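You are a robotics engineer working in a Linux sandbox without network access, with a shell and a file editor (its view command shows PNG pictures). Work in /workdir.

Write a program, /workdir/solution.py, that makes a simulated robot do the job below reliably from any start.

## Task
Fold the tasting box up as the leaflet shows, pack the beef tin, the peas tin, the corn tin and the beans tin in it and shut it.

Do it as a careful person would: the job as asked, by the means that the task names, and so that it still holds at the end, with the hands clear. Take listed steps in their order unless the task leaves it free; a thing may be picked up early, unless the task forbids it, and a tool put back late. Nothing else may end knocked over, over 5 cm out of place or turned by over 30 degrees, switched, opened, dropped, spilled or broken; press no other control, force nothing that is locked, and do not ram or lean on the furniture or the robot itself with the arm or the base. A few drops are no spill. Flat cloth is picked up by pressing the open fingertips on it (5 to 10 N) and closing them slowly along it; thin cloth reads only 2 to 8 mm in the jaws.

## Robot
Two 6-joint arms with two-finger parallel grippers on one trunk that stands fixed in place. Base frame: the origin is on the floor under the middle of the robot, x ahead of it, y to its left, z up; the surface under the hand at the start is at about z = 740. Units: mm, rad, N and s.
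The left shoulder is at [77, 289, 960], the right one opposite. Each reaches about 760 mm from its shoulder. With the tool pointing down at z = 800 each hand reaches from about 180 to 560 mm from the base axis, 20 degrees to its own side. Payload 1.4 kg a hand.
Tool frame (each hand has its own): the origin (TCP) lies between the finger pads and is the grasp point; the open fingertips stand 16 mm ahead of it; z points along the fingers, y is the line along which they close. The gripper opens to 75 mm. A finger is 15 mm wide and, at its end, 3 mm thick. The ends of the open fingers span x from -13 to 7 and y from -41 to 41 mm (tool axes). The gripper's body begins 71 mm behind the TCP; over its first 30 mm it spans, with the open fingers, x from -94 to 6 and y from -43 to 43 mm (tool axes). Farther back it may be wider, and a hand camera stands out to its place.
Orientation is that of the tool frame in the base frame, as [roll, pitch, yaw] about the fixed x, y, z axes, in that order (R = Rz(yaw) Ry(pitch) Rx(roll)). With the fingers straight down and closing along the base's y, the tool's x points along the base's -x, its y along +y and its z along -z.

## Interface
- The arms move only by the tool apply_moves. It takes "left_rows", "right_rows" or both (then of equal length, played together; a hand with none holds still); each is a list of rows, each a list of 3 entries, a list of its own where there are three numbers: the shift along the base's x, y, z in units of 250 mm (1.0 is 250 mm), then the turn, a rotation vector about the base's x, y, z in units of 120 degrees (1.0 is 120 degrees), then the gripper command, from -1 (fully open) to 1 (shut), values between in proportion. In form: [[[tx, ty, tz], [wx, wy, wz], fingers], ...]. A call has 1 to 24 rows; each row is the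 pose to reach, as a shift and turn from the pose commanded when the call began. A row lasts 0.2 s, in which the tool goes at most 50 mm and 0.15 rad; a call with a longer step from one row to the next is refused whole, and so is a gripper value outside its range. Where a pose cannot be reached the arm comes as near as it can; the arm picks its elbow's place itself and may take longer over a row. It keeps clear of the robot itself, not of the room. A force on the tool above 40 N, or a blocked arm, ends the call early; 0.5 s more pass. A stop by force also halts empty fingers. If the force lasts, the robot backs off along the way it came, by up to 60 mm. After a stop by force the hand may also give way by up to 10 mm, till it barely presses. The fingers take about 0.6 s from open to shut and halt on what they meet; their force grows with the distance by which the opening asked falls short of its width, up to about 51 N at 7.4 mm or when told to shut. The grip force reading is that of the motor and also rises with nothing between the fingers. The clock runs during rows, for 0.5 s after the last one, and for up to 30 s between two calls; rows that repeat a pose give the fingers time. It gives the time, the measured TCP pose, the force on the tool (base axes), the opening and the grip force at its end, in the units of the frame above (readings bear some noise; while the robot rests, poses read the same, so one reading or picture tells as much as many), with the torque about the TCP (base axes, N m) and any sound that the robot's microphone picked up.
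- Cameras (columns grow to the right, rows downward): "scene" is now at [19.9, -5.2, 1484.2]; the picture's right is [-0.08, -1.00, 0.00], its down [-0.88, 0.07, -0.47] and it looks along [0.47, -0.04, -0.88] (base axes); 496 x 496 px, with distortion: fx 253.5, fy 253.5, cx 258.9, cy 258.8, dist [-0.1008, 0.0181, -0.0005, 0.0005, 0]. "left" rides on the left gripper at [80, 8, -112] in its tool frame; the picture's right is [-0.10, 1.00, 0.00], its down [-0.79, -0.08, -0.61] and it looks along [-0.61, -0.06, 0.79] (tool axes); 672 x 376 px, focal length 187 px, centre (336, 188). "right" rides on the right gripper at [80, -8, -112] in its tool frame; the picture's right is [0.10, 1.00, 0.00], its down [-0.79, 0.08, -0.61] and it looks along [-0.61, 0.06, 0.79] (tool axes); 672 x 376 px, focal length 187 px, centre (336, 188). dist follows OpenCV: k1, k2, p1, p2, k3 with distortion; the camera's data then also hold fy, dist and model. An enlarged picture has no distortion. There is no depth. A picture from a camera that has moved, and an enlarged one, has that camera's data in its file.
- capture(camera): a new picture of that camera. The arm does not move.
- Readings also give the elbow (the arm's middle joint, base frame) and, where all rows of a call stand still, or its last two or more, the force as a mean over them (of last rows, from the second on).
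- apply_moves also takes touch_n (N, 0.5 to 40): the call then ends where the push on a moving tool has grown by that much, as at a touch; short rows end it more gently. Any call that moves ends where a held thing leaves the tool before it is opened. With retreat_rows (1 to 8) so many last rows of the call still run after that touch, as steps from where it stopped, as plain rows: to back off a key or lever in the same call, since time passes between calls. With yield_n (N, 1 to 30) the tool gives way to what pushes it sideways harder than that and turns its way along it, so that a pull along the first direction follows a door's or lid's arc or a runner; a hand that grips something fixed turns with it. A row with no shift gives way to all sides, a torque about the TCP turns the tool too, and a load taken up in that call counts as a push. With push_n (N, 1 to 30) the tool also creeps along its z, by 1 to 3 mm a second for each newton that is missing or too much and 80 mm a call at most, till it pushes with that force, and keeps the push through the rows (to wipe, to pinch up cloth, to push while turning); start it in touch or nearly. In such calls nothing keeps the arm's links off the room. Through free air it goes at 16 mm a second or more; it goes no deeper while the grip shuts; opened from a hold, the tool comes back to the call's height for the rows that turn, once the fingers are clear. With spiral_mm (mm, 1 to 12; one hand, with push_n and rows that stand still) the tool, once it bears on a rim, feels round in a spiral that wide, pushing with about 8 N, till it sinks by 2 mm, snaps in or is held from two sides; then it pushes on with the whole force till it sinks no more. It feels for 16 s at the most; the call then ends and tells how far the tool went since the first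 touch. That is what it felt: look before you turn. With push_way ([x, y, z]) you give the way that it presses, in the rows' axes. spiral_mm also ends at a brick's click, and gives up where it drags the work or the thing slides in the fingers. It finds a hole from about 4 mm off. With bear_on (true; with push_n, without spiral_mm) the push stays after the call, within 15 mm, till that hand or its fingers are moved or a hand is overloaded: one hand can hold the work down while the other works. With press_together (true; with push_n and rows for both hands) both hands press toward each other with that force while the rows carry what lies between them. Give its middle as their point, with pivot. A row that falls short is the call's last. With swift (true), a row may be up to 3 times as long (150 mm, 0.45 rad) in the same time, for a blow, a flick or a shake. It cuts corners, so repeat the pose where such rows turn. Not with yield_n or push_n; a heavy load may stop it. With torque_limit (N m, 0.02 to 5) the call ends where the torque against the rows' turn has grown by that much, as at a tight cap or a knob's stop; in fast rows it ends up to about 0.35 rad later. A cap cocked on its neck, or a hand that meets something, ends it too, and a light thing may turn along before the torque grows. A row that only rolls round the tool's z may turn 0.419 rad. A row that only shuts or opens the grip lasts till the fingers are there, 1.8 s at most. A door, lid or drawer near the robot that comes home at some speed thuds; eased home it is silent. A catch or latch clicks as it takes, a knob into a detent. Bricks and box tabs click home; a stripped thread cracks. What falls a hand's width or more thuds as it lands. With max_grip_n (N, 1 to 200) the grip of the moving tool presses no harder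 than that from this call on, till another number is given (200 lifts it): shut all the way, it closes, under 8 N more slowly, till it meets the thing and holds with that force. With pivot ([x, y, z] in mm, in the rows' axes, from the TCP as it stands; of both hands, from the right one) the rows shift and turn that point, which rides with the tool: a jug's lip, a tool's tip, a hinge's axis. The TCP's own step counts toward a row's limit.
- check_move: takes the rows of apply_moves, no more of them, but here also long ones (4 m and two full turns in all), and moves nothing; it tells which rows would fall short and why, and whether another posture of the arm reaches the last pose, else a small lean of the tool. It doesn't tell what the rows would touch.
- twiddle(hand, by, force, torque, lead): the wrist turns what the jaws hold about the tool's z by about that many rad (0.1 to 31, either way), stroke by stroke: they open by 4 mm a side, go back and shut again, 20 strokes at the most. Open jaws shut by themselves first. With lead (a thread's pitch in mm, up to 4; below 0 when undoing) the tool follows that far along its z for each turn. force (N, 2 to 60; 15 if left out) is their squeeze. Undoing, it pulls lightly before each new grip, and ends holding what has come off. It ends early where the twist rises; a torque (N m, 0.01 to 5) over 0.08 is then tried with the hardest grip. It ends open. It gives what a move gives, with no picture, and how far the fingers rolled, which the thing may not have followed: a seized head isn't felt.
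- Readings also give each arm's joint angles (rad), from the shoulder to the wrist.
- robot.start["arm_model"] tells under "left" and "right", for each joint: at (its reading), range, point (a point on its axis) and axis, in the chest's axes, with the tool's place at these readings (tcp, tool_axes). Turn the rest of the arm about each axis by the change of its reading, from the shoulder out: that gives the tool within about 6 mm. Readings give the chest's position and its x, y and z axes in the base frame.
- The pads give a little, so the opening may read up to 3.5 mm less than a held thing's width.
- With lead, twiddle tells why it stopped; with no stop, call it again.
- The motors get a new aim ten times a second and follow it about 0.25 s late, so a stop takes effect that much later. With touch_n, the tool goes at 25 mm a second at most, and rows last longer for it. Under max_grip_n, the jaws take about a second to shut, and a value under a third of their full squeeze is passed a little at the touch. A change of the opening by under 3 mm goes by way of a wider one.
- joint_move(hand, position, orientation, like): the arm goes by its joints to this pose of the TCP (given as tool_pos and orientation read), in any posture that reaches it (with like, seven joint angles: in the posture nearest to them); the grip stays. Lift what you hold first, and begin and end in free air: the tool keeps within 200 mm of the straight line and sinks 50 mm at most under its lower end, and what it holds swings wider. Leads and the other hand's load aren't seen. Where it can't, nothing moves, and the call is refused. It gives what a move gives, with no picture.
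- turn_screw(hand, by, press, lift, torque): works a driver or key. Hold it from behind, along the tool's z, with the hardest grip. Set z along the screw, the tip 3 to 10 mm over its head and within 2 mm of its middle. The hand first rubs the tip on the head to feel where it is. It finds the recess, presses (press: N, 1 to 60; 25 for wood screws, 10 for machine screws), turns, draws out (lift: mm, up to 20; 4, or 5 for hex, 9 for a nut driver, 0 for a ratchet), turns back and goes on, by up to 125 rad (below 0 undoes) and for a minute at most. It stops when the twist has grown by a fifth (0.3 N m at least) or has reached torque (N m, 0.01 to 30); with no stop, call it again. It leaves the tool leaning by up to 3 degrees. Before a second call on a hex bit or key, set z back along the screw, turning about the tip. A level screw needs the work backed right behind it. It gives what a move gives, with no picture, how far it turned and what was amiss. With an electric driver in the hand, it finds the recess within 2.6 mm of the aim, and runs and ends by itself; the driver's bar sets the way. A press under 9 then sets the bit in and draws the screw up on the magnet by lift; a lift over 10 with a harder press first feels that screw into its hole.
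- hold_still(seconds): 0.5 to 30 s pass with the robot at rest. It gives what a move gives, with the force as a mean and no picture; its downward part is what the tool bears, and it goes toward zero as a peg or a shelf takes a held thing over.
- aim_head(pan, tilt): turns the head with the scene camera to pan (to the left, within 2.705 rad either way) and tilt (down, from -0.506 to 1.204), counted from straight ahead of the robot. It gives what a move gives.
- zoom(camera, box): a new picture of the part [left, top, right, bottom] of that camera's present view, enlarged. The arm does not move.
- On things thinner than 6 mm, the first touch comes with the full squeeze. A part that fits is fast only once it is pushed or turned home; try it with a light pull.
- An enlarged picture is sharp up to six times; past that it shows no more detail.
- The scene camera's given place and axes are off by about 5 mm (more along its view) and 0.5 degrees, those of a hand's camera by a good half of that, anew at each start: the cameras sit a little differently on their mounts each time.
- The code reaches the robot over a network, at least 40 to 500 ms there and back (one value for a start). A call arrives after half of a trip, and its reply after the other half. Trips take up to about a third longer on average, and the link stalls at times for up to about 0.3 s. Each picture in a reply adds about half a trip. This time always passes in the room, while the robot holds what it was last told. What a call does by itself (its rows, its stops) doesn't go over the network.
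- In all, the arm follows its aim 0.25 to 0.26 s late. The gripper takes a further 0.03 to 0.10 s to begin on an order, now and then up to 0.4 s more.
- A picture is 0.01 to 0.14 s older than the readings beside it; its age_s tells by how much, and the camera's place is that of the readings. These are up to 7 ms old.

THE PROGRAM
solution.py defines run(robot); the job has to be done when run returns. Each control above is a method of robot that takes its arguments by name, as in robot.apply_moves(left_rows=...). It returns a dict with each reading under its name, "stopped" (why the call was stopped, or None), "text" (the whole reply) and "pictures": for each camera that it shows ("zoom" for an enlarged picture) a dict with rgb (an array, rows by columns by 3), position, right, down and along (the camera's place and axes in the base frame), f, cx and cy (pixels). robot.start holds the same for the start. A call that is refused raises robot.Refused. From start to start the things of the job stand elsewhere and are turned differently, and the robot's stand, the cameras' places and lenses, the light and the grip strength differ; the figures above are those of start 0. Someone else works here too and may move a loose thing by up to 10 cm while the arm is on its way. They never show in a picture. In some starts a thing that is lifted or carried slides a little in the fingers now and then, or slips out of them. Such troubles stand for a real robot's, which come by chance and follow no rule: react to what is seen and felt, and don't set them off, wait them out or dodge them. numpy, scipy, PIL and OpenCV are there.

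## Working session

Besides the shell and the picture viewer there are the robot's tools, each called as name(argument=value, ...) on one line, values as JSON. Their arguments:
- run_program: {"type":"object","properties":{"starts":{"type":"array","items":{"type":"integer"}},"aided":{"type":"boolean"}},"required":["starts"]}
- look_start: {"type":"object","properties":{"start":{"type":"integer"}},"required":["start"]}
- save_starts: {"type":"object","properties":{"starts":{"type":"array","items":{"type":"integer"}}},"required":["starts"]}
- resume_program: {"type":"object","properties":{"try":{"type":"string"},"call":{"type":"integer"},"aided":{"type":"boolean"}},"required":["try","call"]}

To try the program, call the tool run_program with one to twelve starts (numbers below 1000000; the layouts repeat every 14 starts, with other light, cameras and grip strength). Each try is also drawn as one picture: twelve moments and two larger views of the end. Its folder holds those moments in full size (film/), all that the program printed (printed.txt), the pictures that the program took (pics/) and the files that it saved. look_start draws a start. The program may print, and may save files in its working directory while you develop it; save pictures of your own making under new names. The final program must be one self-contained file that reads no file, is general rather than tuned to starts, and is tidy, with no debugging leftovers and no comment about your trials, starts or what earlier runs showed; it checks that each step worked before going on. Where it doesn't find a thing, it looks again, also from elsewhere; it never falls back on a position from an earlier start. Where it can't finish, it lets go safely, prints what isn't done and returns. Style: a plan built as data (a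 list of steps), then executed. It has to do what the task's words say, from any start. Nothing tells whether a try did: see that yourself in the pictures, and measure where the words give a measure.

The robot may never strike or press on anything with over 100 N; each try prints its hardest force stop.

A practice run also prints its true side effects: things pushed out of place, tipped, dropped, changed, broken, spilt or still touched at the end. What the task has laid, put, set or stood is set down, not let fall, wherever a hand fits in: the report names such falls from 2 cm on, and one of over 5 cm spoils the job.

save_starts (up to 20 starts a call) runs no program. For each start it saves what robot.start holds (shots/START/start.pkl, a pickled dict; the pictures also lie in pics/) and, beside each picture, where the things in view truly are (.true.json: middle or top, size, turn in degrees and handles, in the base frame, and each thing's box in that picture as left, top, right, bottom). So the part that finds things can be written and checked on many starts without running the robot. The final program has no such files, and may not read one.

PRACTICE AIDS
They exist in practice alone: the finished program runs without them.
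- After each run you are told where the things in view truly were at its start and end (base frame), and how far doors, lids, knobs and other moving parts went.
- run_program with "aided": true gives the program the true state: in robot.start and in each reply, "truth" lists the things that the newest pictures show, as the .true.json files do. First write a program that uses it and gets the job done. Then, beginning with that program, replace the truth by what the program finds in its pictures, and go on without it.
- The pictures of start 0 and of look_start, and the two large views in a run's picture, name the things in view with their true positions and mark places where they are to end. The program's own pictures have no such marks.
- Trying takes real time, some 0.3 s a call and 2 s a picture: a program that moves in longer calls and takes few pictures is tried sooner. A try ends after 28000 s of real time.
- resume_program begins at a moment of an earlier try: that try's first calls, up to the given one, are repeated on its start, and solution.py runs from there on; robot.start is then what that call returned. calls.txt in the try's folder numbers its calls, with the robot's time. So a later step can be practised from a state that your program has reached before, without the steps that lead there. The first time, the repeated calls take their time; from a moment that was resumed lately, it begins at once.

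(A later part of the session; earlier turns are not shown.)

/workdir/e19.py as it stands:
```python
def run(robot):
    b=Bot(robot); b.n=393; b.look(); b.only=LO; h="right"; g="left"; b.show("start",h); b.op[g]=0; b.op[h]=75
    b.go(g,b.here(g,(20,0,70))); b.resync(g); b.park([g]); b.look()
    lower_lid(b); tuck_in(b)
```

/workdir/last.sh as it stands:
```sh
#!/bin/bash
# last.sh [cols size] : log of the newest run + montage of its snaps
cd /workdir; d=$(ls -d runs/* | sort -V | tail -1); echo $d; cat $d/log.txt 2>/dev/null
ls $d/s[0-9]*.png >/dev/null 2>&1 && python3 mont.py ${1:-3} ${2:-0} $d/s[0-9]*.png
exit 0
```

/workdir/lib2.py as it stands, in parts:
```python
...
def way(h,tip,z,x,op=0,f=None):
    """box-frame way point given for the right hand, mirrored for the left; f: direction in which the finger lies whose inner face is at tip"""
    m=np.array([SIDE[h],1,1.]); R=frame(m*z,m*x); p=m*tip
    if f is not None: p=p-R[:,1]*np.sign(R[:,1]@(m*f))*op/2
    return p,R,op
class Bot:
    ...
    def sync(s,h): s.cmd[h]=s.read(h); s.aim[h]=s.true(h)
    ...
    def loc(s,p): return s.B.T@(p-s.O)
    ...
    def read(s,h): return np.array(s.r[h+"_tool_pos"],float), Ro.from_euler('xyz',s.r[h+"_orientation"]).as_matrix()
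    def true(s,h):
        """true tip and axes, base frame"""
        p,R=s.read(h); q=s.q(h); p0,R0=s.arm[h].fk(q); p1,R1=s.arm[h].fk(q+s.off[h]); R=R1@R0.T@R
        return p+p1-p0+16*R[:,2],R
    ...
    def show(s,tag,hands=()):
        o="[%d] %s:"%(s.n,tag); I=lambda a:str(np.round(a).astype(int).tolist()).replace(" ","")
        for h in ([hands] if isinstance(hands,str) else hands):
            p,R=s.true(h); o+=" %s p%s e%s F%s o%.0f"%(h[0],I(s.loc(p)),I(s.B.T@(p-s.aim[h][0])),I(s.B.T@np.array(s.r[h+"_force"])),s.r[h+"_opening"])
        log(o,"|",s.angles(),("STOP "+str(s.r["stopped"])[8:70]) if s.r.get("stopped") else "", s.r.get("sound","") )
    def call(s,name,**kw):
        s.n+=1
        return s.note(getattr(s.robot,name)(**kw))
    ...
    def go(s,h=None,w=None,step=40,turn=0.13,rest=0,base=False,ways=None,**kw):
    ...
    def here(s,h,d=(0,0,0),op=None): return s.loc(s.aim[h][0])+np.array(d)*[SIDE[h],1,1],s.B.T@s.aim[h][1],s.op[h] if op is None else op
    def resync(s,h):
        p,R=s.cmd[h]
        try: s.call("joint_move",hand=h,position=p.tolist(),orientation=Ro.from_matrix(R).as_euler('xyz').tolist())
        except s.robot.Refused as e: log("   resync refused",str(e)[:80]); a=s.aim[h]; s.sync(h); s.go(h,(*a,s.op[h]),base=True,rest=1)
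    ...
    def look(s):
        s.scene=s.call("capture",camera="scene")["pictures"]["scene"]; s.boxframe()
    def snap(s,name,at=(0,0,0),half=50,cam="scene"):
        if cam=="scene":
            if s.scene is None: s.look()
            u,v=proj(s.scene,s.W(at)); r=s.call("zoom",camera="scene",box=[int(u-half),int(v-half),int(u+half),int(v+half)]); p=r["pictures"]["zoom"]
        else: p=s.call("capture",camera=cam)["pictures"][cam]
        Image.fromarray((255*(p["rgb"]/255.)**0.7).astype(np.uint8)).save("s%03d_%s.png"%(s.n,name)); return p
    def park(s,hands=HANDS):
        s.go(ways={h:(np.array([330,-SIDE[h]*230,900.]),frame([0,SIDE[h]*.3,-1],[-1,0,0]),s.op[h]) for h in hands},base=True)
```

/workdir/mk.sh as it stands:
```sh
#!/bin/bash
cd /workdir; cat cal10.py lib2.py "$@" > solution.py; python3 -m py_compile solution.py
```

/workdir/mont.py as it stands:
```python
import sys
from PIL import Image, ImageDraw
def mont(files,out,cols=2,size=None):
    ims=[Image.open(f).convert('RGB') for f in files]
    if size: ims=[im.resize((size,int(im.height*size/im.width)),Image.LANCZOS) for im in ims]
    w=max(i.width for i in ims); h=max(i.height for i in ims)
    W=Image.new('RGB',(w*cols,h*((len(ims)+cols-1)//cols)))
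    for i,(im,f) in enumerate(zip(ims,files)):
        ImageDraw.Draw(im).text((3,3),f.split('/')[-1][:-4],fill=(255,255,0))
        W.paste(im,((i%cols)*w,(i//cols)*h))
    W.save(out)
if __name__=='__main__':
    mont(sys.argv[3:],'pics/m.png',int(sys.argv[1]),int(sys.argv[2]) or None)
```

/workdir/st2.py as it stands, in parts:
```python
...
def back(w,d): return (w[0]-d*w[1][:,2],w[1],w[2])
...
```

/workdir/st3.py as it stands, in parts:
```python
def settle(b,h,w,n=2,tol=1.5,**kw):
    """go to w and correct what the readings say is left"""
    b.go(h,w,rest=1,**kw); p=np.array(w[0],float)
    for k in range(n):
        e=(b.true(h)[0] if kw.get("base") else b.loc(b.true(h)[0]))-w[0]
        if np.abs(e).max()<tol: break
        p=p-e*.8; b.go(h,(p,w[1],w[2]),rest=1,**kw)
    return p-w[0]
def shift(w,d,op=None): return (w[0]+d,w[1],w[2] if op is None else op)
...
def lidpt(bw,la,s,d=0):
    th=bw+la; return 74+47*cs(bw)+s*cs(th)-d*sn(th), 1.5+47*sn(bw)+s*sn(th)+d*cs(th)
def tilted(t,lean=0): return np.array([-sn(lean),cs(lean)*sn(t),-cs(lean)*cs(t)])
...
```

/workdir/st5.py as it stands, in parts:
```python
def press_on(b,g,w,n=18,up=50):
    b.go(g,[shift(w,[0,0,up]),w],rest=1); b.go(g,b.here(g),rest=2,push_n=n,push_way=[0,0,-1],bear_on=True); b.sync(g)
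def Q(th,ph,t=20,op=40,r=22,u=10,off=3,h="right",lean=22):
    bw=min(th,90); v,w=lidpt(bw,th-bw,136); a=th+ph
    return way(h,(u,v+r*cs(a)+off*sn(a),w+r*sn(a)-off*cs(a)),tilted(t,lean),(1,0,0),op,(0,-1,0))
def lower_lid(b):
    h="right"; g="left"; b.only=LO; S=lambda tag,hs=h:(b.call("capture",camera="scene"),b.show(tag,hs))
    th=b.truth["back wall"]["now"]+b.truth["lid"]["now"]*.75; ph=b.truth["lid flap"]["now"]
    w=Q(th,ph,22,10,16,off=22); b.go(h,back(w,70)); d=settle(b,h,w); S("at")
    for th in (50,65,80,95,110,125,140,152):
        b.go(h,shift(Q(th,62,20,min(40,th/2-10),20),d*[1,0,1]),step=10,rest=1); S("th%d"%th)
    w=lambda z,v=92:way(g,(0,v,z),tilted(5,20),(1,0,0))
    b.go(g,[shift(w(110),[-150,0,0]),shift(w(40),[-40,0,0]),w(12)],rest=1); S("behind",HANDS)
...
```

```bash
cd /workdir; ./last.sh 2 600 | sed 's/LBE=90 //; s/RBE=90 //; s/LLW=95 //; s/RLW=91 //'
```

```text
runs/052_start10
[394] start: r p[46,149,161] e[0,0,0] F[-1,3,-1] o70 | BW=36 LF=51 box[0 0 1] y-87 t0  
[403] at: r p[12,247,119] e[5,-1,-5] F[-4,7,0] o10 | BW=28 LID=-1 LF=49 box[0 0 1] y-86 t0  
[405] th50: r p[9,197,161] e[2,3,-2] F[-3,7,2] o15 | BW=41 LID=1 LF=61 box[ 0 -1  1] y-86 t0  
[407] th65: r p[10,152,185] e[3,0,-2] F[-3,6,1] o23 | BW=54 LID=3 LF=59 box[ 0 -1  1] y-86 t0  
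[409] th80: r p[10,108,198] e[2,2,-2] F[-3,4,1] o30 | BW=64 LID=4 LF=62 box[ 0 -1  1] y-86 t0  
[411] th95: r p[10,65,198] e[3,2,-1] F[-1,3,2] o37 | BW=73 LID=6 LF=69 box[ 0 -1  1] y-86 t0  
[413] th110: r p[10,29,188] e[3,2,0] F[-3,3,2] o41 | BW=80 LID=8 LF=82 box[ 0 -1  1] y-86 t0  
[415] th125: r p[10,-3,166] e[3,2,0] F[-1,2,3] o41 | BW=88 LID=12 LF=104 box[ 0 -1  1] y-86 t0  
[417] th140: r p[10,-34,134] e[3,-2,-2] F[-3,3,0] o40 | BW=33 LID=2 box[ 0 -1  1] y-86 t0  
[419] th152: r p[10,-48,108] e[3,-3,-1] F[0,-1,1] o40 | BW=33 LID=2 box[ 0 -1  1] y-86 t0  
[421] behind: l p[-2,89,13] e[-2,-3,1] F[-2,-3,1] o0 r p[10,-48,108] e[3,-3,-1] F[0,0,1] o40 | BW=26 LID=2 box[ 0 -1  1] y-86 t0  
[426] stop: l p[0,90,1] e[0,0,0] F[-2,-2,13] o0 | LID=1 box[0 0 1] y-86 t0  
[428] th159: r p[13,-52,93] e[3,-1,1] F[0,0,2] o40 | LID=1 box[0 0 1] y-86 t0  
[431] dv6: r p[15,-47,89] e[5,-3,-1] F[2,-2,0] o40 | LID=1 box[0 0 1] y-86 t0  
[433] down6: r p[14,-46,81] e[4,-2,1] F[-1,-1,1] o40 | LID=1 box[0 0 1] y-86 t0  
[435] down12: r p[13,-46,74] e[3,-2,0] F[0,0,2] o40 | LID=1 box[0 0 1] y-86 t0  
[437] down18: r p[13,-46,68] e[3,-1,0] F[0,0,2] o40 | LID=1 box[0 0 1] y-86 t0  
[439] down24: r p[13,-45,62] e[3,-1,0] F[-1,0,1] o40 | LID=1 box[0 0 1] y-86 t0  
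```

```bash
cd /workdir && python3 - <<'EOF'
s=open('st5.py').read()
s=s.replace('w=Q(th,ph,22,10,16,off=22); b.go(h,back(w,70)); d=settle(b,h,w); S("at")','w=Q(th,ph,22,0,8,off=38); b.go(h,back(w,70)); d=settle(b,h,w); S("at")\n    b.go(h,shift(Q(th+4,ph,21,0,14,off=12),d*[1,0,1]),step=10,rest=1); S("near")')
s=s.replace('min(40,th/2-10)','min(40,max(0,th-65))').replace('    w=lambda z,v=92','    assert b.truth["lid"]["now"]>45\n    w=lambda z,v=92')
open('st5.py','w').write(s)
EOF
./mk.sh st2.py st3.py st4.py st5.py e19.py
```

```text
(no output)
```

resume_program(try="049_start10", call=393, aided=true)

```text
start 10: the program ran to its end; ended at 617 s after 67 calls; force stops 0; side effects: tasting box flap is still touched; tasting box back is still touched; picture: runs/053_start10/film.png
truly, at the start (base frame, mm): tasting box middle [403.0, 40.0, 741.0], turned -86.0 degrees; beef tin middle [214.0, 257.0, 750.0], turned 88.0 degrees; tasting box inside top [405.0, 40.0, 743.0], turned -86.0 degrees; peas tin middle [488.0, 292.0, 750.0], turned 14.0 degrees; corn tin middle [229.0, -272.0, 750.0], turned -59.0 degrees; beans tin middle [345.0, -193.0, 750.0], turned -159.0 degrees; tasting box right front ear middle [311.0, -77.0, 741.0], turned to -0.0 degrees (shut 90.0, open 0.0); tasting box right side middle [410.0, -70.0, 741.0], turned to 0.0 degrees (shut 90.0, open 0.0); tasting box left front ear middle [296.0, 143.0, 741.0], turned to -0.0 degrees (shut 90.0, open 0.0); tasting box right back ear middle [507.0, -63.0, 741.0], turned to 0.0 degrees (shut 90.0, open 0.0); tasting box left side middle [396.0, 150.0, 741.0], turned to 0.0 degrees (shut 90.0, open 0.0); tasting box front wall middle [306.0, 33.0, 741.0], turned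 to -0.0 degrees (shut 90.0, open 0.0); tasting box wall top middle [279.0, 31.0, 741.0], turned to -0.0 degrees (shut 90.0, open 0.0); tasting box inner wall middle [252.0, 30.0, 741.0], turned to 0.0 degrees (shut 90.0, open 0.0); tasting box back wall middle [501.0, 46.0, 741.0], turned to -0.0 degrees (shut 90.0, open 0.0); tasting box left back ear middle [493.0, 156.0, 741.0], turned to 0.0 degrees (shut 90.0, open 0.0)
truly, at the end (base frame, mm): tasting box middle [340.0, 1.0, 741.0], turned -82.0 degrees; beef tin middle [317.0, 34.0, 753.0], turned 96.0 degrees; tasting box inside top [342.0, 1.0, 743.0], turned -82.0 degrees; peas tin middle [370.0, 48.0, 753.0], turned -83.0 degrees; corn tin middle [317.0, -37.0, 753.0], turned 98.0 degrees; beans tin middle [384.0, -31.0, 753.0], turned -81.0 degrees; tasting box back wall middle [413.0, 11.0, 765.0], turned to 90.5 degrees (shut 90.0, open 0.0); tasting box lid flap middle [266.0, -10.0, 794.0], turned to 60.9 degrees (shut 90.0, open 0.0); tasting box wall top middle [270.0, -9.0, 788.0], turned to 91.3 degrees (shut 90.0, open 0.0); tasting box left back ear middle [402.0, 70.0, 765.0], turned to 90.0 degrees (shut 90.0, open 0.0); tasting box lid middle [345.0, 2.0, 799.0], turned to 81.1 degrees (shut 90.0, open 0.0); tasting box inner wall middle [274.0, -9.0, 765.0], turned to 87.8 degrees (shut 90.0, open 0.0); tasting box right back ear middle [419.0, -49.0, 765.0], turned to 90.0 degrees (shut 90.0, open 0.0); tasting box front wall middle [266.0, -10.0, 765.0], turned to 89.4 degrees (shut 90.0, open 0.0); tasting box right front ear middle [278.0, -66.0, 765.0], turned to 89.6 degrees (shut 90.0, open 0.0); tasting box right lid wing middle [351.0, -80.0, 781.0], turned to 91.3 degrees (shut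 90.0, open 0.0)
truly, parts that move: tasting box right front ear turns from 90 (shut) to 0 (open) degrees: -0 at the start, -0 to 89.6 on the way, 89.6 at the end; tasting box right side turns from 90 (shut) to 0 (open) degrees: 0 at the start, 0 to 89.8 on the way, 89.8 at the end; tasting box left front ear turns from 90 (shut) to 0 (open) degrees: -0 at the start, -0 to 89.6 on the way, 89.6 at the end; tasting box right back ear turns from 90 (shut) to 0 (open) degrees: 0 at the start, 0 to 90 on the way, 90 at the end; tasting box left side turns from 90 (shut) to 0 (open) degrees: 0 at the start, 0 to 89.7 on the way, 89.7 at the end; tasting box front wall turns from 90 (shut) to 0 (open) degrees: -0 at the start, -0 to 89.4 on the way, 89.4 at the end; tasting box wall top turns from 90 (shut) to 0 (open) degrees: -0 at the start, -0 to 91.3 on the way, 91.3 at the end; tasting box inner wall turns from 90 (shut) to 0 (open) degrees: 0 at the start, 0 to 87.8 on the way, 87.8 at the end
```

```bash
cd /workdir; ./last.sh 2 600 | sed 's/LBE=90 //; s/RBE=90 //; s/LLW=95 //; s/RLW=91 //'
```

```text
runs/053_start10
[394] start: r p[46,149,161] e[0,0,0] F[-1,3,-1] o70 | BW=36 LF=51 box[0 0 1] y-87 t0  
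[403] at: r p[7,263,120] e[2,3,2] F[2,-4,1] o0 | BW=34 LF=51 box[0 0 1] y-87 t0  
[405] near: r p[10,228,134] e[5,1,-3] F[-3,7,1] o0 | BW=41 LID=1 LF=58 box[ 0 -3  1] y-87 t0  
[407] th50: r p[8,186,163] e[3,-1,-3] F[-3,7,1] o0 | BW=52 LID=2 LF=58 box[ 0 -3  1] y-87 t0  
[409] th65: r p[7,141,186] e[2,0,-3] F[-2,5,0] o0 | BW=63 LID=4 LF=54 box[ 0 -3  1] y-87 t0  
[411] th80: r p[6,101,201] e[1,2,-2] F[-2,4,2] o15 | BW=76 LID=6 LF=57 box[ 0 -3  1] y-87 t0  
[413] th95: r p[8,59,203] e[3,0,-1] F[-2,4,2] o30 | BW=88 LID=8 LF=59 box[ 0 -3  1] y-87 t0  
[415] th110: r p[8,29,192] e[3,2,-1] F[-2,4,3] o40 | BW=90 LID=20 LF=61 box[ 0 -3  1] y-87 t0  
[417] th125: r p[8,-5,170] e[3,1,-1] F[-1,3,2] o40 | BW=90 LID=35 LF=61 box[ 0 -3  1] y-87 t0  
[419] th140: r p[8,-33,140] e[3,-2,-2] F[-3,2,1] o40 | BW=90 LID=51 LF=59 box[ 0 -3  1] y-87 t0  
[421] th152: r p[8,-48,114] e[3,-3,0] F[1,1,3] o40 | BW=90 LID=62 LF=58 box[ 0 -3  1] y-87 t0  
[423] behind: l p[-2,90,13] e[-2,-2,1] F[-2,-3,0] o0 r p[8,-48,114] e[3,-3,0] F[0,0,2] o40 | BW=90 LID=62 LF=58 box[ 0 -3  1] y-87 t0  
[430] stop: l p[3,95,0] e[0,0,0] F[0,2,6] o0 | BW=90 LID=62 LF=58 box[ 0 -1  1] y-88 t0  
[432] th159: r p[11,-53,92] e[1,-3,0] F[0,0,3] o40 | BW=90 LID=71 LF=58 box[ 0 -1  1] y-88 t0  
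[435] dv6: r p[12,-51,89] e[2,-6,-2] F[3,-4,1] o40 | BW=90 LID=72 LF=64 box[ 0 -1  1] y-87 t0  
[437] dv12: r p[13,-48,85] e[3,-10,-4] F[1,-5,1] o40 | BW=90 LID=72 LF=74 box[ 0 -1  1] y-87 t0  
[439] dv18: r p[13,-45,84] e[3,-12,-4] F[2,-7,2] o41 | BW=90 LID=77 LF=61 box[ 1 -1  1] y-87 t0  
[441] dv24: r p[15,-44,79] e[5,-18,-7] F[1,-8,1] o41 | BW=90 LID=79 LF=61 box[1 0 1] y-87 t0  
[443] dv30: r p[17,-43,78] e[7,-23,-8] F[2,-9,1] o41 | BW=90 LID=79 LF=61 box[3 0 1] y-86 t0  
[445] dv36: r p[19,-42,76] e[9,-28,-10] F[3,-11,2] o41 | BW=90 LID=80 LF=61 box[4 0 1] y-85 t0  
[447] dv42: r p[22,-41,74] e[12,-32,-12] F[3,-11,2] o41 | BW=90 LID=80 LF=61 box[5 1 1] y-84 t0  
[449] dv48: r p[25,-39,72] e[15,-37,-14] F[4,-11,2] o41 | BW=90 LID=81 LF=61 box[7 2 1] y-82 t0  
[451] dv54: r p[25,-39,72] e[15,-43,-14] F[3,-12,2] o41 | BW=90 LID=81 LF=61 box[7 2 1] y-82 t0  
[453] down6: r p[26,-39,72] e[16,-43,-8] F[4,-11,2] o41 | BW=90 LID=81 LF=61 box[7 2 1] y-82 t0  
[455] down12: r p[26,-39,72] e[16,-43,-2] F[3,-12,2] o41 | BW=90 LID=81 LF=61 box[7 2 1] y-82 t0  
[457] down18: r p[26,-39,72] e[16,-43,4] F[3,-11,2] o41 | BW=90 LID=81 LF=61 box[7 2 1] y-82 t0  
[459] down24: r p[26,-39,72] e[16,-43,10] F[4,-11,3] o41 | BW=90 LID=81 LF=61 box[7 2 1] y-82 t0  
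```

```bash
cd /workdir
cat >> st5.py <<'EOF'
def servo(b,h,w,d,n=8,tol=1.5,lim=8,gain=(.8,1.6,.8),tag=""):
    for k in range(n):
        b.go(h,shift(w,d),step=5,rest=1); e=w[0]-b.loc(b.true(h)[0]); b.call("capture",camera="scene"); b.show(tag,h)
        if np.abs(e[1:]).max()<tol: break
        s=np.clip(e*gain,-lim,lim); s[2]+=.35*s[1]; d=d+s
    return d
EOF
cat > e20.py <<'EOF'
def run(robot):
    b=Bot(robot); b.n=430; b.look(); b.only=["BW","LID","LF"]; h="right"; g="left"; b.show("start",h); b.op[g]=0; b.op[h]=40
    d=np.zeros(3)
    for th,ph,n in((156,62,1),(157,75,2),(158,90,3),(159,104,4),(164,104,3),(168,100,3)): d=servo(b,h,Q(th,ph,r=20,u=3),d,n,tag="%d/%d"%(th,ph))
    b.snap("in",(0,0,60),half=40); b.snap("r",cam="right")
EOF
./mk.sh st2.py st3.py st4.py st5.py e20.py
```

```text
(no output)
```

resume_program(try="053_start10", call=430, aided=true)

```text
start 10: the program ran to its end; ended at 617 s after 29 calls; force stops 1, the hardest at 44 N; side effects: tasting box lid is still touched; tasting box flap is still touched; tasting box back is still touched; picture: runs/054_start10/film.png
truly, at the start (base frame, mm): tasting box middle [403.0, 40.0, 741.0], turned -86.0 degrees; beef tin middle [214.0, 257.0, 750.0], turned 88.0 degrees; tasting box inside top [405.0, 40.0, 743.0], turned -86.0 degrees; peas tin middle [488.0, 292.0, 750.0], turned 14.0 degrees; corn tin middle [229.0, -272.0, 750.0], turned -59.0 degrees; beans tin middle [345.0, -193.0, 750.0], turned -159.0 degrees; tasting box right front ear middle [311.0, -77.0, 741.0], turned to -0.0 degrees (shut 90.0, open 0.0); tasting box right side middle [410.0, -70.0, 741.0], turned to 0.0 degrees (shut 90.0, open 0.0); tasting box left front ear middle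 [296.0, 143.0, 741.0], turned to -0.0 degrees (shut 90.0, open 0.0); tasting box right back ear middle [507.0, -63.0, 741.0], turned to 0.0 degrees (shut 90.0, open 0.0); tasting box left side middle [396.0, 150.0, 741.0], turned to 0.0 degrees (shut 90.0, open 0.0); tasting box front wall middle [306.0, 33.0, 741.0], turned to -0.0 degrees (shut 90.0, open 0.0); tasting box wall top middle [279.0, 31.0, 741.0], turned to -0.0 degrees (shut 90.0, open 0.0); tasting box inner wall middle [252.0, 30.0, 741.0], turned to 0.0 degrees (shut 90.0, open 0.0); tasting box back wall middle [501.0, 46.0, 741.0], turned to -0.0 degrees (shut 90.0, open 0.0); tasting box left back ear middle [493.0, 156.0, 741.0], turned to 0.0 degrees (shut 90.0, open 0.0)
truly, at the end (base frame, mm): tasting box middle [338.0, 6.0, 741.0], turned -86.0 degrees; beef tin middle [318.0, 40.0, 753.0], turned 93.0 degrees; tasting box inside top [340.0, 6.0, 743.0], turned -86.0 degrees; peas tin middle [371.0, 51.0, 753.0], turned -86.0 degrees; corn tin middle [313.0, -31.0, 753.0], turned 94.0 degrees; beans tin middle [380.0, -29.0, 753.0], turned -85.0 degrees; tasting box back wall middle [414.0, 11.0, 765.0], turned to 85.9 degrees (shut 90.0, open 0.0); tasting box lid flap middle [273.0, 2.0, 806.0], turned to 73.5 degrees (shut 90.0, open 0.0); tasting box wall top middle [268.0, 1.0, 788.0], turned to 91.2 degrees (shut 90.0, open 0.0); tasting box lid middle [349.0, 7.0, 805.0], turned to 79.8 degrees (shut 90.0, open 0.0); tasting box left back ear middle [405.0, 71.0, 765.0], turned to 89.3 degrees (shut 90.0, open 0.0); tasting box inner wall middle [271.0, 1.0, 765.0], turned to 88.0 degrees (shut 90.0, open 0.0); tasting box front wall middle [264.0, 1.0, 765.0], turned to 89.5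 degrees (shut 90.0, open 0.0); tasting box right back ear middle [413.0, -49.0, 765.0], turned to 89.3 degrees (shut 90.0, open 0.0); tasting box right lid wing middle [347.0, -75.0, 789.0], turned to 91.4 degrees (shut 90.0, open 0.0); tasting box left lid wing middle [336.0, 87.0, 789.0], turned to 94.8 degrees (shut 90.0, open 0.0)
truly, parts that move: tasting box right front ear turns from 90 (shut) to 0 (open) degrees: -0 at the start, -0 to -0 on the way, -0 at the end; tasting box right side turns from 90 (shut) to 0 (open) degrees: 0 at the start, 0 to 89.8 on the way, 89.8 at the end; tasting box left front ear turns from 90 (shut) to 0 (open) degrees: -0 at the start, -0 to -0 on the way, -0 at the end; tasting box right back ear turns from 90 (shut) to 0 (open) degrees: 0 at the start, 0 to 90 on the way, 89.3 at the end; tasting box left side turns from 90 (shut) to 0 (open) degrees: 0 at the start, 0 to 89.7 on the way, 89.7 at the end; tasting box front wall turns from 90 (shut) to 0 (open) degrees: -0 at the start, -0 to 90.5 on the way, 89.5 at the end; tasting box wall top turns from 90 (shut) to 0 (open) degrees: -0 at the start, -0 to 91.3 on the way, 91.2 at the end; tasting box inner wall turns from 90 (shut) to 0 (open) degrees: 0 at the start, 0 to 88 on the way, 88 at the end
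```

```bash
cd /workdir; ./last.sh 2 600
```

```text
runs/054_start10
[431] start: r p[9,-44,113] e[0,0,0] F[1,0,3] o40 | BW=90 LID=62 LF=58 box[0 0 1] y-88 t0  
[433] 156/62: r p[6,-52,100] e[3,-2,0] F[0,-1,2] o40 | BW=90 LID=67 LF=58 box[0 0 1] y-88 t0  
[435] 157/75: r p[7,-49,93] e[6,-6,-3] F[4,-5,1] o40 | BW=90 LID=69 LF=67 box[0 0 1] y-88 t0  
[437] 157/75: r p[5,-46,95] e[7,-6,-4] F[5,-5,2] o40 | BW=90 LID=68 LF=73 box[0 0 1] y-88 t0  
[439] 158/90: r p[5,-46,88] e[7,-9,-5] F[3,-6,2] o41 | BW=90 LID=70 LF=77 box[0 0 1] y-88 t0  
[441] 158/90: r p[-1,-43,91] e[3,-10,-4] F[3,-7,2] o41 | BW=90 LID=72 LF=75 box[0 0 1] y-88 t0  
[443] 158/90: r p[-1,-43,89] e[0,-9,-4] F[-2,-3,1] o40 | BW=90 LID=74 LF=73 box[0 0 1] y-88 t0  
[445] 159/104: r p[0,-44,84] e[0,-14,-4] F[-1,-6,3] o40 | BW=90 LID=75 LF=73 box[0 0 1] y-88 t0  
[447] 159/104: r p[2,-42,85] e[-1,-19,-6] F[2,-9,2] o41 | BW=90 LID=75 LF=75 box[1 0 1] y-87 t0  
[449] 159/104: r p[4,-41,85] e[0,-21,-7] F[1,-10,2] o41 | BW=90 LID=75 LF=80 box[2 0 1] y-86 t0  
[451] 164/104: r p[5,-45,75] e[1,-23,-6] F[0,-8,12] o40 | BW=90 LID=75 LF=79 box[2 0 1] y-86 t0  
[453] 164/104: r p[5,-44,74] e[3,-28,-7] F[4,-13,16] o41 | BW=90 LID=75 LF=79 box[2 0 1] y-86 t0  
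[455] 164/104: r p[5,-44,74] e[5,-31,-7] F[5,-15,18] o41 | BW=90 LID=75 LF=79 box[2 0 1] y-86 t0  
[457] 168/100: r p[5,-42,69] e[6,-30,-3] F[6,-15,29] o42 | BW=86 LID=80 LF=75 box[2 1 1] y-86 t0  
[458] stopped: r p[3,-43,71] e[0,0,0] F[4,-5,12] o46 | BW=86 LID=80 LF=73 box[2 1 1] y-86 t0 STOP in row 3 (right hand): the force on the tool passed its limit  
```

```bash
cd /workdir
cat > e21.py <<'EOF'
def run(robot):
    b=Bot(robot); b.n=389; b.look(); b.only=["BW","LID","LF"]; h="right"; g="left"; b.show("start",h); b.op[g]=0; b.op[h]=0
    def P(bw,t,tf,op,r=12,lean=20):
        v,w=lidpt(bw,0,134); return way(h,(30,v+r*cs(bw+tf),w+r*sn(bw+tf)),tilted(t,lean),(1,0,0),op)
    for bw,t in((38,66),(34,73)): b.go(h,shift(P(bw,t,90+t-bw,0),[-3,0,0]),step=12,rest=1); b.show("t%d"%t,h)
    b.go(h,b.here(h,op=70),rest=3); b.show("open",h); b.go(h,back(b.here(h),40)); b.go(h,b.here(h,(0,20,50))); b.look(); b.show("rest",h)
    b.go(g,b.here(g,(20,0,70))); b.resync(g); b.park([g]); b.look()
    lower_lid(b); b.only=["BW","LID","LF"]
    w=lambda z,v=90:way(g,(0,v,z),tilted(5,20),(1,0,0))
    b.look(); d=settle(b,g,w(10,86)); press_on(b,g,shift(w(10,86),d),15,0); b.look()
    d=np.zeros(3)
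    for th,ph,n in((156,72,1),(157,88,2),(158,104,4),(164,104,2),(168,100,2)): d=servo(b,h,Q(th,ph,r=24,u=6),d,n,tag="%d/%d"%(th,ph),gain=(0,1.6,.8))
    b.snap("in",(0,0,60),half=40); b.snap("r",cam="right")
EOF
sed -i 's/Q(th,62,20,/Q(th,ph+10,20,/' st5.py
./mk.sh st2.py st3.py st4.py st5.py e21.py
```

```text
(no output)
```

resume_program(try="048_start10", call=389, aided=true)

```text
start 10: the program ran to its end; ended at 616 s after 63 calls; force stops 0; side effects: tasting box lid is still touched; tasting box flap is still touched; tasting box back is still touched; picture: runs/055_start10/film.png
truly, at the start (base frame, mm): tasting box middle [403.0, 40.0, 741.0], turned -86.0 degrees; beef tin middle [214.0, 257.0, 750.0], turned 88.0 degrees; tasting box inside top [405.0, 40.0, 743.0], turned -86.0 degrees; peas tin middle [488.0, 292.0, 750.0], turned 14.0 degrees; corn tin middle [229.0, -272.0, 750.0], turned -59.0 degrees; beans tin middle [345.0, -193.0, 750.0], turned -159.0 degrees; tasting box right front ear middle [311.0, -77.0, 741.0], turned to -0.0 degrees (shut 90.0, open 0.0); tasting box right side middle [410.0, -70.0, 741.0], turned to 0.0 degrees (shut 90.0, open 0.0); tasting box left front ear middle [296.0, 143.0, 741.0], turned to -0.0 degrees (shut 90.0, open 0.0); tasting box right back ear middle [507.0, -63.0, 741.0], turned to 0.0 degrees (shut 90.0, open 0.0); tasting box left side middle [396.0, 150.0, 741.0], turned to 0.0 degrees (shut 90.0, open 0.0); tasting box front wall middle [306.0, 33.0, 741.0], turned to -0.0 degrees (shut 90.0, open 0.0); tasting box wall top middle [279.0, 31.0, 741.0], turned to -0.0 degrees (shut 90.0, open 0.0); tasting box inner wall middle [252.0, 30.0, 741.0], turned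 to 0.0 degrees (shut 90.0, open 0.0); tasting box back wall middle [501.0, 46.0, 741.0], turned to -0.0 degrees (shut 90.0, open 0.0); tasting box left back ear middle [493.0, 156.0, 741.0], turned to 0.0 degrees (shut 90.0, open 0.0)
truly, at the end (base frame, mm): tasting box middle [326.0, 5.0, 741.0], turned -91.0 degrees; beef tin middle [311.0, 39.0, 753.0], turned 88.0 degrees; tasting box inside top [328.0, 5.0, 743.0], turned -91.0 degrees; peas tin middle [365.0, 46.0, 753.0], turned -92.0 degrees; corn tin middle [300.0, -31.0, 753.0], turned 89.0 degrees; beans tin middle [366.0, -34.0, 753.0], turned -90.0 degrees; tasting box back wall middle [400.0, 3.0, 765.0], turned to 90.5 degrees (shut 90.0, open 0.0); tasting box lid flap middle [263.0, 6.0, 788.0], turned to 96.5 degrees (shut 90.0, open 0.0); tasting box wall top middle [255.0, 6.0, 788.0], turned to 91.3 degrees (shut 90.0, open 0.0); tasting box inner wall middle [259.0, 6.0, 765.0], turned to 87.8 degrees (shut 90.0, open 0.0); tasting box front wall middle [252.0, 6.0, 765.0], turned to 89.4 degrees (shut 90.0, open 0.0); tasting box lid middle [331.0, 5.0, 798.0], turned to 81.9 degrees (shut 90.0, open 0.0); tasting box left back ear middle [398.0, 63.0, 765.0], turned to 90.0 degrees (shut 90.0, open 0.0); tasting box right back ear middle [395.0, -57.0, 765.0], turned to 90.1 degrees (shut 90.0, open 0.0); tasting box right lid wing middle [324.0, -77.0, 780.0], turned to 91.3 degrees (shut 90.0, open 0.0); tasting box left front ear middle [257.0, 64.0, 765.0], turned to 89.6 degrees (shut 90.0, open 0.0)
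truly, parts that move: tasting box right front ear turns from 90 (shut) to 0 (open) degrees: -0 at the start, -0 to -0 on the way, -0 at the end; tasting box right side turns from 90 (shut) to 0 (open) degrees: 0 at the start, 0 to 89.8 on the way, 89.7 at the end; tasting box left front ear turns from 90 (shut) to 0 (open) degrees: -0 at the start, -0 to 89.6 on the way, 89.6 at the end; tasting box right back ear turns from 90 (shut) to 0 (open) degrees: 0 at the start, 0 to 90.1 on the way, 90.1 at the end; tasting box left side turns from 90 (shut) to 0 (open) degrees: 0 at the start, 0 to 89.7 on the way, 89.7 at the end; tasting box front wall turns from 90 (shut) to 0 (open) degrees: -0 at the start, -0 to 89.4 on the way, 89.4 at the end; tasting box wall top turns from 90 (shut) to 0 (open) degrees: -0 at the start, -0 to 91.3 on the way, 91.3 at the end; tasting box inner wall turns from 90 (shut) to 0 (open) degrees: 0 at the start, 0 to 87.8 on the way, 87.8 at the end
```

```bash
cd /workdir; ./last.sh 2 600 | sed 's/LBE=90 //; s/RBE=90 //; s/LLW=95 //; s/RLW=91 //'
```

```text
runs/055_start10
[390] start: r p[29,197,135] e[0,0,0] F[1,1,4] o2 | BW=41 LID=4 LF=103 box[0 0 1] y-87 t0  
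[391] t66: r p[28,207,120] e[1,1,3] F[4,2,4] o2 | BW=36 LID=4 LF=117 box[0 0 1] y-87 t0  
[392] t73: r p[28,214,109] e[1,1,2] F[5,1,4] o2 | BW=32 LID=3 LF=128 box[0 0 1] y-87 t0  
[393] open: r p[30,214,110] e[3,2,4] F[0,1,1] o70 | BW=28 LID=-1 LF=67 box[0 0 1] y-87 t0  
[396] rest: r p[41,197,167] e[1,1,0] F[0,0,-2] o70 | BW=28 LID=-1 LF=67 box[0 0 1] y-87 t0  
   ik right 2 [ 0.5  1.4  0.2  1.1  1.4 -1.1]
   ik right 3 [ 0.5  1.3  0.3  1.   1.4 -1.1]
   ik right 6 [ 0.5  1.3  0.3  1.   1.4 -1.1]
[405] at: r p[11,272,95] e[2,-5,3] F[1,-1,1] o0 | BW=28 LID=-1 LF=67 box[0 0 1] y-87 t0  
[407] near: r p[14,235,106] e[5,-6,-3] F[-3,7,1] o0 | BW=34 LF=85 box[-2 -3  1] y-89 t0  
[409] th50: r p[10,179,154] e[2,-3,-2] F[0,2,-1] o0 | BW=54 LID=2 LF=71 box[-2 -3  1] y-88 t0  
[411] th65: r p[10,134,177] e[1,-3,-2] F[-4,5,0] o0 | BW=68 LID=4 LF=68 box[-2 -3  1] y-88 t0  
[413] th80: r p[10,92,191] e[1,-3,0] F[-3,4,1] o16 | BW=82 LID=6 LF=67 box[-2 -4  1] y-88 t0  
[415] th95: r p[11,54,190] e[3,-3,-1] F[-3,4,0] o30 | BW=90 LID=12 LF=67 box[-1 -7  1] y-89 t0  
[417] th110: r p[11,22,179] e[3,-4,-1] F[-3,4,1] o40 | BW=90 LID=27 LF=67 box[ 0 -9  1] y-90 t0  
[419] th125: r p[11,-10,157] e[2,-5,-1] F[-2,2,1] o40 | BW=90 LID=43 LF=67 box[  0 -10   1] y-91 t0  
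[421] th140: r p[12,-35,129] e[3,-6,-1] F[-1,2,0] o40 | BW=90 LID=59 LF=67 box[  0 -10   1] y-91 t0  
[423] th152: r p[13,-50,103] e[4,-7,1] F[1,1,3] o40 | BW=90 LID=71 LF=67 box[  0 -10   1] y-91 t0  
[425] behind: l p[-2,89,12] e[-2,-3,0] F[-2,-3,0] o0 r p[12,-50,103] e[4,-7,0] F[0,-1,2] o40 | BW=90 LID=71 LF=67 box[  0 -10   1] y-91 t0  
[434] 156/72: r p[9,-58,94] e[3,-8,-1] F[-3,2,1] o40 | BW=90 LID=66 LF=67 box[0 0 1] y-91 t0  
[436] 157/88: r p[12,-48,90] e[6,-11,-1] F[2,-3,2] o40 | BW=90 LID=66 LF=82 box[0 0 1] y-91 t0  
[438] 157/88: r p[11,-43,90] e[5,-11,-2] F[3,-4,0] o40 | BW=90 LID=66 LF=92 box[0 0 1] y-91 t0  
[440] 158/104: r p[12,-43,82] e[6,-13,-2] F[0,-4,3] o40 | BW=90 LID=69 LF=96 box[0 0 1] y-91 t0  
[442] 158/104: r p[12,-38,84] e[6,-14,-3] F[3,-6,1] o40 | BW=90 LID=68 LF=106 box[0 0 1] y-91 t0  
[444] 158/104: r p[12,-40,83] e[6,-13,-2] F[1,-1,2] o40 | BW=90 LID=68 LF=104 box[0 0 1] y-91 t0  
[446] 164/104: r p[12,-43,69] e[6,-14,-2] F[0,-2,4] o40 | BW=90 LID=76 LF=100 box[0 0 1] y-91 t0  
[448] 164/104: r p[12,-43,68] e[6,-16,-4] F[3,-6,3] o40 | BW=90 LID=77 LF=100 box[0 0 1] y-91 t0  
[450] 168/100: r p[12,-45,59] e[6,-16,-3] F[1,-3,4] o40 | BW=90 LID=82 LF=97 box[0 0 1] y-91 t0  
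```

```bash
cd /workdir
cat > e22.py <<'EOF'
def run(robot):
    b=Bot(robot); b.n=450; b.look(); b.only=["BW","LID","LF"]; h="right"; g="left"; b.show("start",h); b.op[g]=0; b.op[h]=40
    S=lambda tag,hs=h:(b.call("capture",camera="scene"),b.show(tag,hs))
    b.go(h,b.here(h),rest=2); S("relax")
    F=lambda t,w:way(h,(10,-26,w),tilted(t,22),(1,0,0),40,(0,1,0))
    for t,w in((10,63),(0,61),(-5,56),(-5,52)): r=b.go(h,F(t,w),step=4,rest=1); S("t%d %s"%(t,r.get("heard")))
    r=b.go(h,b.here(h),rest=5,push_n=12,push_way=[0,0,-1]); S("press %s"%r.get("heard")); b.sync(h)
    b.snap("shut",(0,0,40),half=40)
    for dw in(6,6,10,30): r=b.go(h,b.here(h,(0,0,dw)),step=3,rest=1); S("up %s"%r.get("heard"))
    b.go(g,b.here(g,(0,15,80))); b.park(); S("free"); b.call("hold_still",seconds=20); S("later")
    b.snap("end",(0,0,40),half=40)
EOF
./mk.sh st2.py st3.py st4.py st5.py e22.py
```

```text
(no output)
```

resume_program(try="055_start10", call=450, aided=true)

```text
start 10: the program ran to its end; ended at 656 s after 28 calls; force stops 0; side effects: none; picture: runs/056_start10/film.png
truly, at the start (base frame, mm): tasting box middle [403.0, 40.0, 741.0], turned -86.0 degrees; beef tin middle [214.0, 257.0, 750.0], turned 88.0 degrees; tasting box inside top [405.0, 40.0, 743.0], turned -86.0 degrees; peas tin middle [488.0, 292.0, 750.0], turned 14.0 degrees; corn tin middle [229.0, -272.0, 750.0], turned -59.0 degrees; beans tin middle [345.0, -193.0, 750.0], turned -159.0 degrees; tasting box right front ear middle [311.0, -77.0, 741.0], turned to -0.0 degrees (shut 90.0, open 0.0); tasting box right side middle [410.0, -70.0, 741.0], turned to 0.0 degrees (shut 90.0, open 0.0); tasting box left front ear middle [296.0, 143.0, 741.0], turned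 to -0.0 degrees (shut 90.0, open 0.0); tasting box right back ear middle [507.0, -63.0, 741.0], turned to 0.0 degrees (shut 90.0, open 0.0); tasting box left side middle [396.0, 150.0, 741.0], turned to 0.0 degrees (shut 90.0, open 0.0); tasting box front wall middle [306.0, 33.0, 741.0], turned to -0.0 degrees (shut 90.0, open 0.0); tasting box wall top middle [279.0, 31.0, 741.0], turned to -0.0 degrees (shut 90.0, open 0.0); tasting box inner wall middle [252.0, 30.0, 741.0], turned to 0.0 degrees (shut 90.0, open 0.0); tasting box back wall middle [501.0, 46.0, 741.0], turned to -0.0 degrees (shut 90.0, open 0.0); tasting box left back ear middle [493.0, 156.0, 741.0], turned to 0.0 degrees (shut 90.0, open 0.0)
truly, at the end (base frame, mm): tasting box middle [334.0, -12.0, 741.0], turned -83.0 degrees; beef tin middle [314.0, 20.0, 753.0], turned 97.0 degrees; tasting box inside top [336.0, -11.0, 743.0], turned -83.0 degrees; peas tin middle [366.0, 35.0, 753.0], turned -83.0 degrees; corn tin middle [313.0, -51.0, 753.0], turned 98.0 degrees; beans tin middle [380.0, -44.0, 753.0], turned -81.0 degrees; tasting box left lid wing middle [397.0, 78.0, 845.0], turned to 94.9 degrees (shut 90.0, open 0.0); tasting box right lid wing middle [418.0, -83.0, 845.0], turned to 91.3 degrees (shut 90.0, open 0.0); tasting box right side middle [345.0, -97.0, 765.0], turned to 89.7 degrees (shut 90.0, open 0.0); tasting box left side middle [323.0, 74.0, 765.0], turned to 89.7 degrees (shut 90.0, open 0.0); tasting box lid flap middle [395.0, -4.0, 918.0], turned to 67.2 degrees (shut 90.0, open 0.0); tasting box left back ear middle [397.0, 57.0, 765.0], turned to 88.5 degrees (shut 90.0, open 0.0); tasting box right back ear middle [412.0, -62.0, 765.0], turned to 89.2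 degrees (shut 90.0, open 0.0); tasting box left front ear middle [256.0, 36.0, 765.0], turned to 89.6 degrees (shut 90.0, open 0.0); tasting box lid middle [425.0, 0.0, 846.0], turned to 50.1 degrees (shut 90.0, open 0.0); tasting box wall top middle [263.0, -21.0, 788.0], turned to 94.0 degrees (shut 90.0, open 0.0)
truly, parts that move: tasting box right front ear turns from 90 (shut) to 0 (open) degrees: -0 at the start, -0 to 89.6 on the way, 89.6 at the end; tasting box right side turns from 90 (shut) to 0 (open) degrees: 0 at the start, 0 to 89.8 on the way, 89.7 at the end; tasting box left front ear turns from 90 (shut) to 0 (open) degrees: -0 at the start, -0 to 89.6 on the way, 89.6 at the end; tasting box right back ear turns from 90 (shut) to 0 (open) degrees: 0 at the start, 0 to 90.1 on the way, 89.2 at the end; tasting box left side turns from 90 (shut) to 0 (open) degrees: 0 at the start, 0 to 89.7 on the way, 89.7 at the end; tasting box front wall turns from 90 (shut) to 0 (open) degrees: -0 at the start, -0 to 89.4 on the way, 89.4 at the end; tasting box wall top turns from 90 (shut) to 0 (open) degrees: -0 at the start, -0 to 94.1 on the way, 94 at the end; tasting box inner wall turns from 90 (shut) to 0 (open) degrees: 0 at the start, 0 to 87.9 on the way, 85.1 at the end
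```

```bash
cd /workdir; ./last.sh 2 600 | sed 's/LBE=90 //; s/RBE=90 //; s/LLW=95 //; s/RLW=91 //'
```

```text
runs/056_start10
[451] start: r p[12,-45,59] e[0,0,0] F[1,-3,4] o40 | BW=90 LID=82 LF=97 box[0 0 1] y-91 t0  
[453] relax: r p[12,-45,59] e[0,0,0] F[0,-3,3] o40 | BW=90 LID=82 LF=96 box[0 0 1] y-91 t0  
[455] t10 None: r p[12,-44,61] e[2,2,1] F[4,-5,2] o40 | BW=90 LID=82 LF=96 box[0 0 1] y-91 t0  
[457] t0 None: r p[11,-44,61] e[1,2,0] F[4,-5,2] o40 | BW=90 LID=83 LF=96 box[0 0 1] y-91 t0  
[459] t-5 None: r p[11,-44,61] e[1,2,3] F[3,-5,4] o40 | BW=90 LID=83 LF=96 box[0 0 1] y-91 t0  
[461] t-5 None: r p[11,-45,57] e[1,1,3] F[3,-5,3] o40 | BW=90 LID=85 LF=94 box[0 0 1] y-91 t0  
[463] press None: r p[11,-44,54] e[1,2,0] F[3,-3,8] o40 | BW=90 LID=87 LF=93 box[0 0 1] y-91 t0  
[466] up None: r p[10,-44,57] e[-1,0,-3] F[-1,-3,-3] o40 | BW=90 LID=86 LF=93 box[0 0 1] y-91 t0  
[468] up None: r p[10,-44,64] e[-1,0,-2] F[0,-2,-2] o40 | BW=89 LID=84 LF=94 box[ 0 -1  1] y-91 t0  
[470] up None: r p[10,-43,74] e[-1,1,-2] F[1,-1,-2] o40 | BW=88 LID=82 LF=94 box[ 0 -2  1] y-91 t0  
[472] up None: r p[5,-38,105] e[-6,6,-1] F[-1,1,-2] o40 | BW=86 LID=71 LF=68 box[ 0 -3  1] y-92 t0  
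[475] free: r p[233,19,161] e[-2,11,1] F[-1,-3,-2] o40 | LID=50 LF=67 box[17  8  1] y-83 t0  
[477] later: r p[232,18,162] e[-3,10,2] F[0,0,0] o40 | LID=50 LF=67 box[17  8  1] y-83 t0  
```

```bash
cd /workdir && cat > e22.py <<'EOF'
def run(robot):
    b=Bot(robot); b.n=463; b.look(); b.only=["BW","LID","LF","WT","IW"]; h="right"; g="left"; b.show("start",h); b.op[g]=0; b.op[h]=40
    S=lambda tag,hs=h:(b.call("capture",camera="scene"),b.show(tag,hs))
    for n in(12,18,24):
        r=b.go(h,b.here(h),rest=10,push_n=n,push_way=[0,0,-1],bear_on=True); S("press %s"%r.get("heard")); b.sync(h)
    b.snap("shut",(0,0,40),half=40)
    for k in range(2): r=b.call("hold_still",seconds=30); S("wait %s"%r.get("heard"))
    for dw in(4,4,4,6,10,10): r=b.go(h,b.here(h,(0,0,dw)),step=3,rest=1); S("up %s"%r.get("heard"))
    b.snap("end",(0,0,40),half=40)
EOF
./mk.sh st2.py st3.py st4.py st5.py e22.py
```

```text
(no output)
```

resume_program(try="056_start10", call=463, aided=true)

```text
start 10: the program ran to its end; ended at 703 s after 25 calls; force stops 0; side effects: tasting box flap is still touched; tasting box roll is still touched; tasting box inner is still touched; tasting box back is still touched; picture: runs/057_start10/film.png
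truly, at the start (base frame, mm): tasting box middle [403.0, 40.0, 741.0], turned -86.0 degrees; beef tin middle [214.0, 257.0, 750.0], turned 88.0 degrees; tasting box inside top [405.0, 40.0, 743.0], turned -86.0 degrees; peas tin middle [488.0, 292.0, 750.0], turned 14.0 degrees; corn tin middle [229.0, -272.0, 750.0], turned -59.0 degrees; beans tin middle [345.0, -193.0, 750.0], turned -159.0 degrees; tasting box right front ear middle [311.0, -77.0, 741.0], turned to -0.0 degrees (shut 90.0, open 0.0); tasting box right side middle [410.0, -70.0, 741.0], turned to 0.0 degrees (shut 90.0, open 0.0); tasting box left front ear middle [296.0, 143.0, 741.0], turned to -0.0 degrees (shut 90.0, open 0.0); tasting box right back ear middle [507.0, -63.0, 741.0], turned to 0.0 degrees (shut 90.0, open 0.0); tasting box left side middle [396.0, 150.0, 741.0], turned to 0.0 degrees (shut 90.0, open 0.0); tasting box front wall middle [306.0, 33.0, 741.0], turned to -0.0 degrees (shut 90.0, open 0.0); tasting box wall top middle [279.0, 31.0, 741.0], turned to -0.0 degrees (shut 90.0, open 0.0); tasting box inner wall middle [252.0, 30.0, 741.0], turned to 0.0 degrees (shut 90.0, open 0.0); tasting box back wall middle [501.0, 46.0, 741.0], turned to -0.0 degrees (shut 90.0, open 0.0); tasting box left back ear middle [493.0, 156.0, 741.0], turned to 0.0 degrees (shut 90.0, open 0.0)
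truly, at the end (base frame, mm): tasting box middle [318.0, 6.0, 756.0], turned -92.0 degrees; peas tin middle [358.0, 47.0, 760.0], turned -92.0 degrees; tasting box back wall middle [396.0, 3.0, 765.0], turned to 87.1 degrees (shut 90.0, open 0.0); tasting box wall top middle [257.0, 8.0, 816.0], turned to 94.9 degrees (shut 90.0, open 0.0); tasting box lid flap middle [269.0, 8.0, 795.0], turned to 109.4 degrees (shut 90.0, open 0.0); tasting box inner wall middle [256.0, 8.0, 792.0], turned to 84.2 degrees (shut 90.0, open 0.0); tasting box front wall middle [249.0, 9.0, 794.0], turned to 89.4 degrees (shut 90.0, open 0.0); tasting box lid middle [334.0, 5.0, 801.0], turned to 93.0 degrees (shut 90.0, open 0.0); tasting box right front ear middle [251.0, -49.0, 793.0], turned to 89.6 degrees (shut 90.0, open 0.0); tasting box left back ear middle [394.0, 63.0, 766.0], turned to 89.4 degrees (shut 90.0, open 0.0); tasting box left front ear middle [255.0, 66.0, 793.0], turned to 89.6 degrees (shut 90.0, open 0.0); tasting box right lid wing middle [324.0, -76.0, 783.0], turned to 91.3 degrees (shut 90.0, open 0.0); tasting box right side middle [319.0, -81.0, 779.0], turned to 89.8 degrees (shut 90.0, open 0.0); tasting box left lid wing middle [330.0, 87.0, 784.0], turned to 91.9 degrees (shut 90.0, open 0.0); tasting box left side middle [325.0, 92.0, 780.0], turned to 89.8 degrees (shut 90.0, open 0.0); red t-shirt middle [704.0, 274.0, 779.0]
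truly, parts that move: tasting box right front ear turns from 90 (shut) to 0 (open) degrees: -0 at the start, -0 to 89.6 on the way, 89.6 at the end; tasting box right side turns from 90 (shut) to 0 (open) degrees: 0 at the start, 0 to 89.8 on the way, 89.8 at the end; tasting box left front ear turns from 90 (shut) to 0 (open) degrees: -0 at the start, -0 to 89.6 on the way, 89.6 at the end; tasting box right back ear turns from 90 (shut) to 0 (open) degrees: 0 at the start, 0 to 90.1 on the way, 89.4 at the end; tasting box left side turns from 90 (shut) to 0 (open) degrees: 0 at the start, 0 to 89.8 on the way, 89.8 at the end; tasting box front wall turns from 90 (shut) to 0 (open) degrees: -0 at the start, -0 to 89.5 on the way, 89.4 at the end; tasting box wall top turns from 90 (shut) to 0 (open) degrees: -0 at the start, -0 to 94.9 on the way, 94.9 at the end; tasting box inner wall turns from 90 (shut) to 0 (open) degrees: 0 at the start, 0 to 87.9 on the way, 84.2 at the end
```

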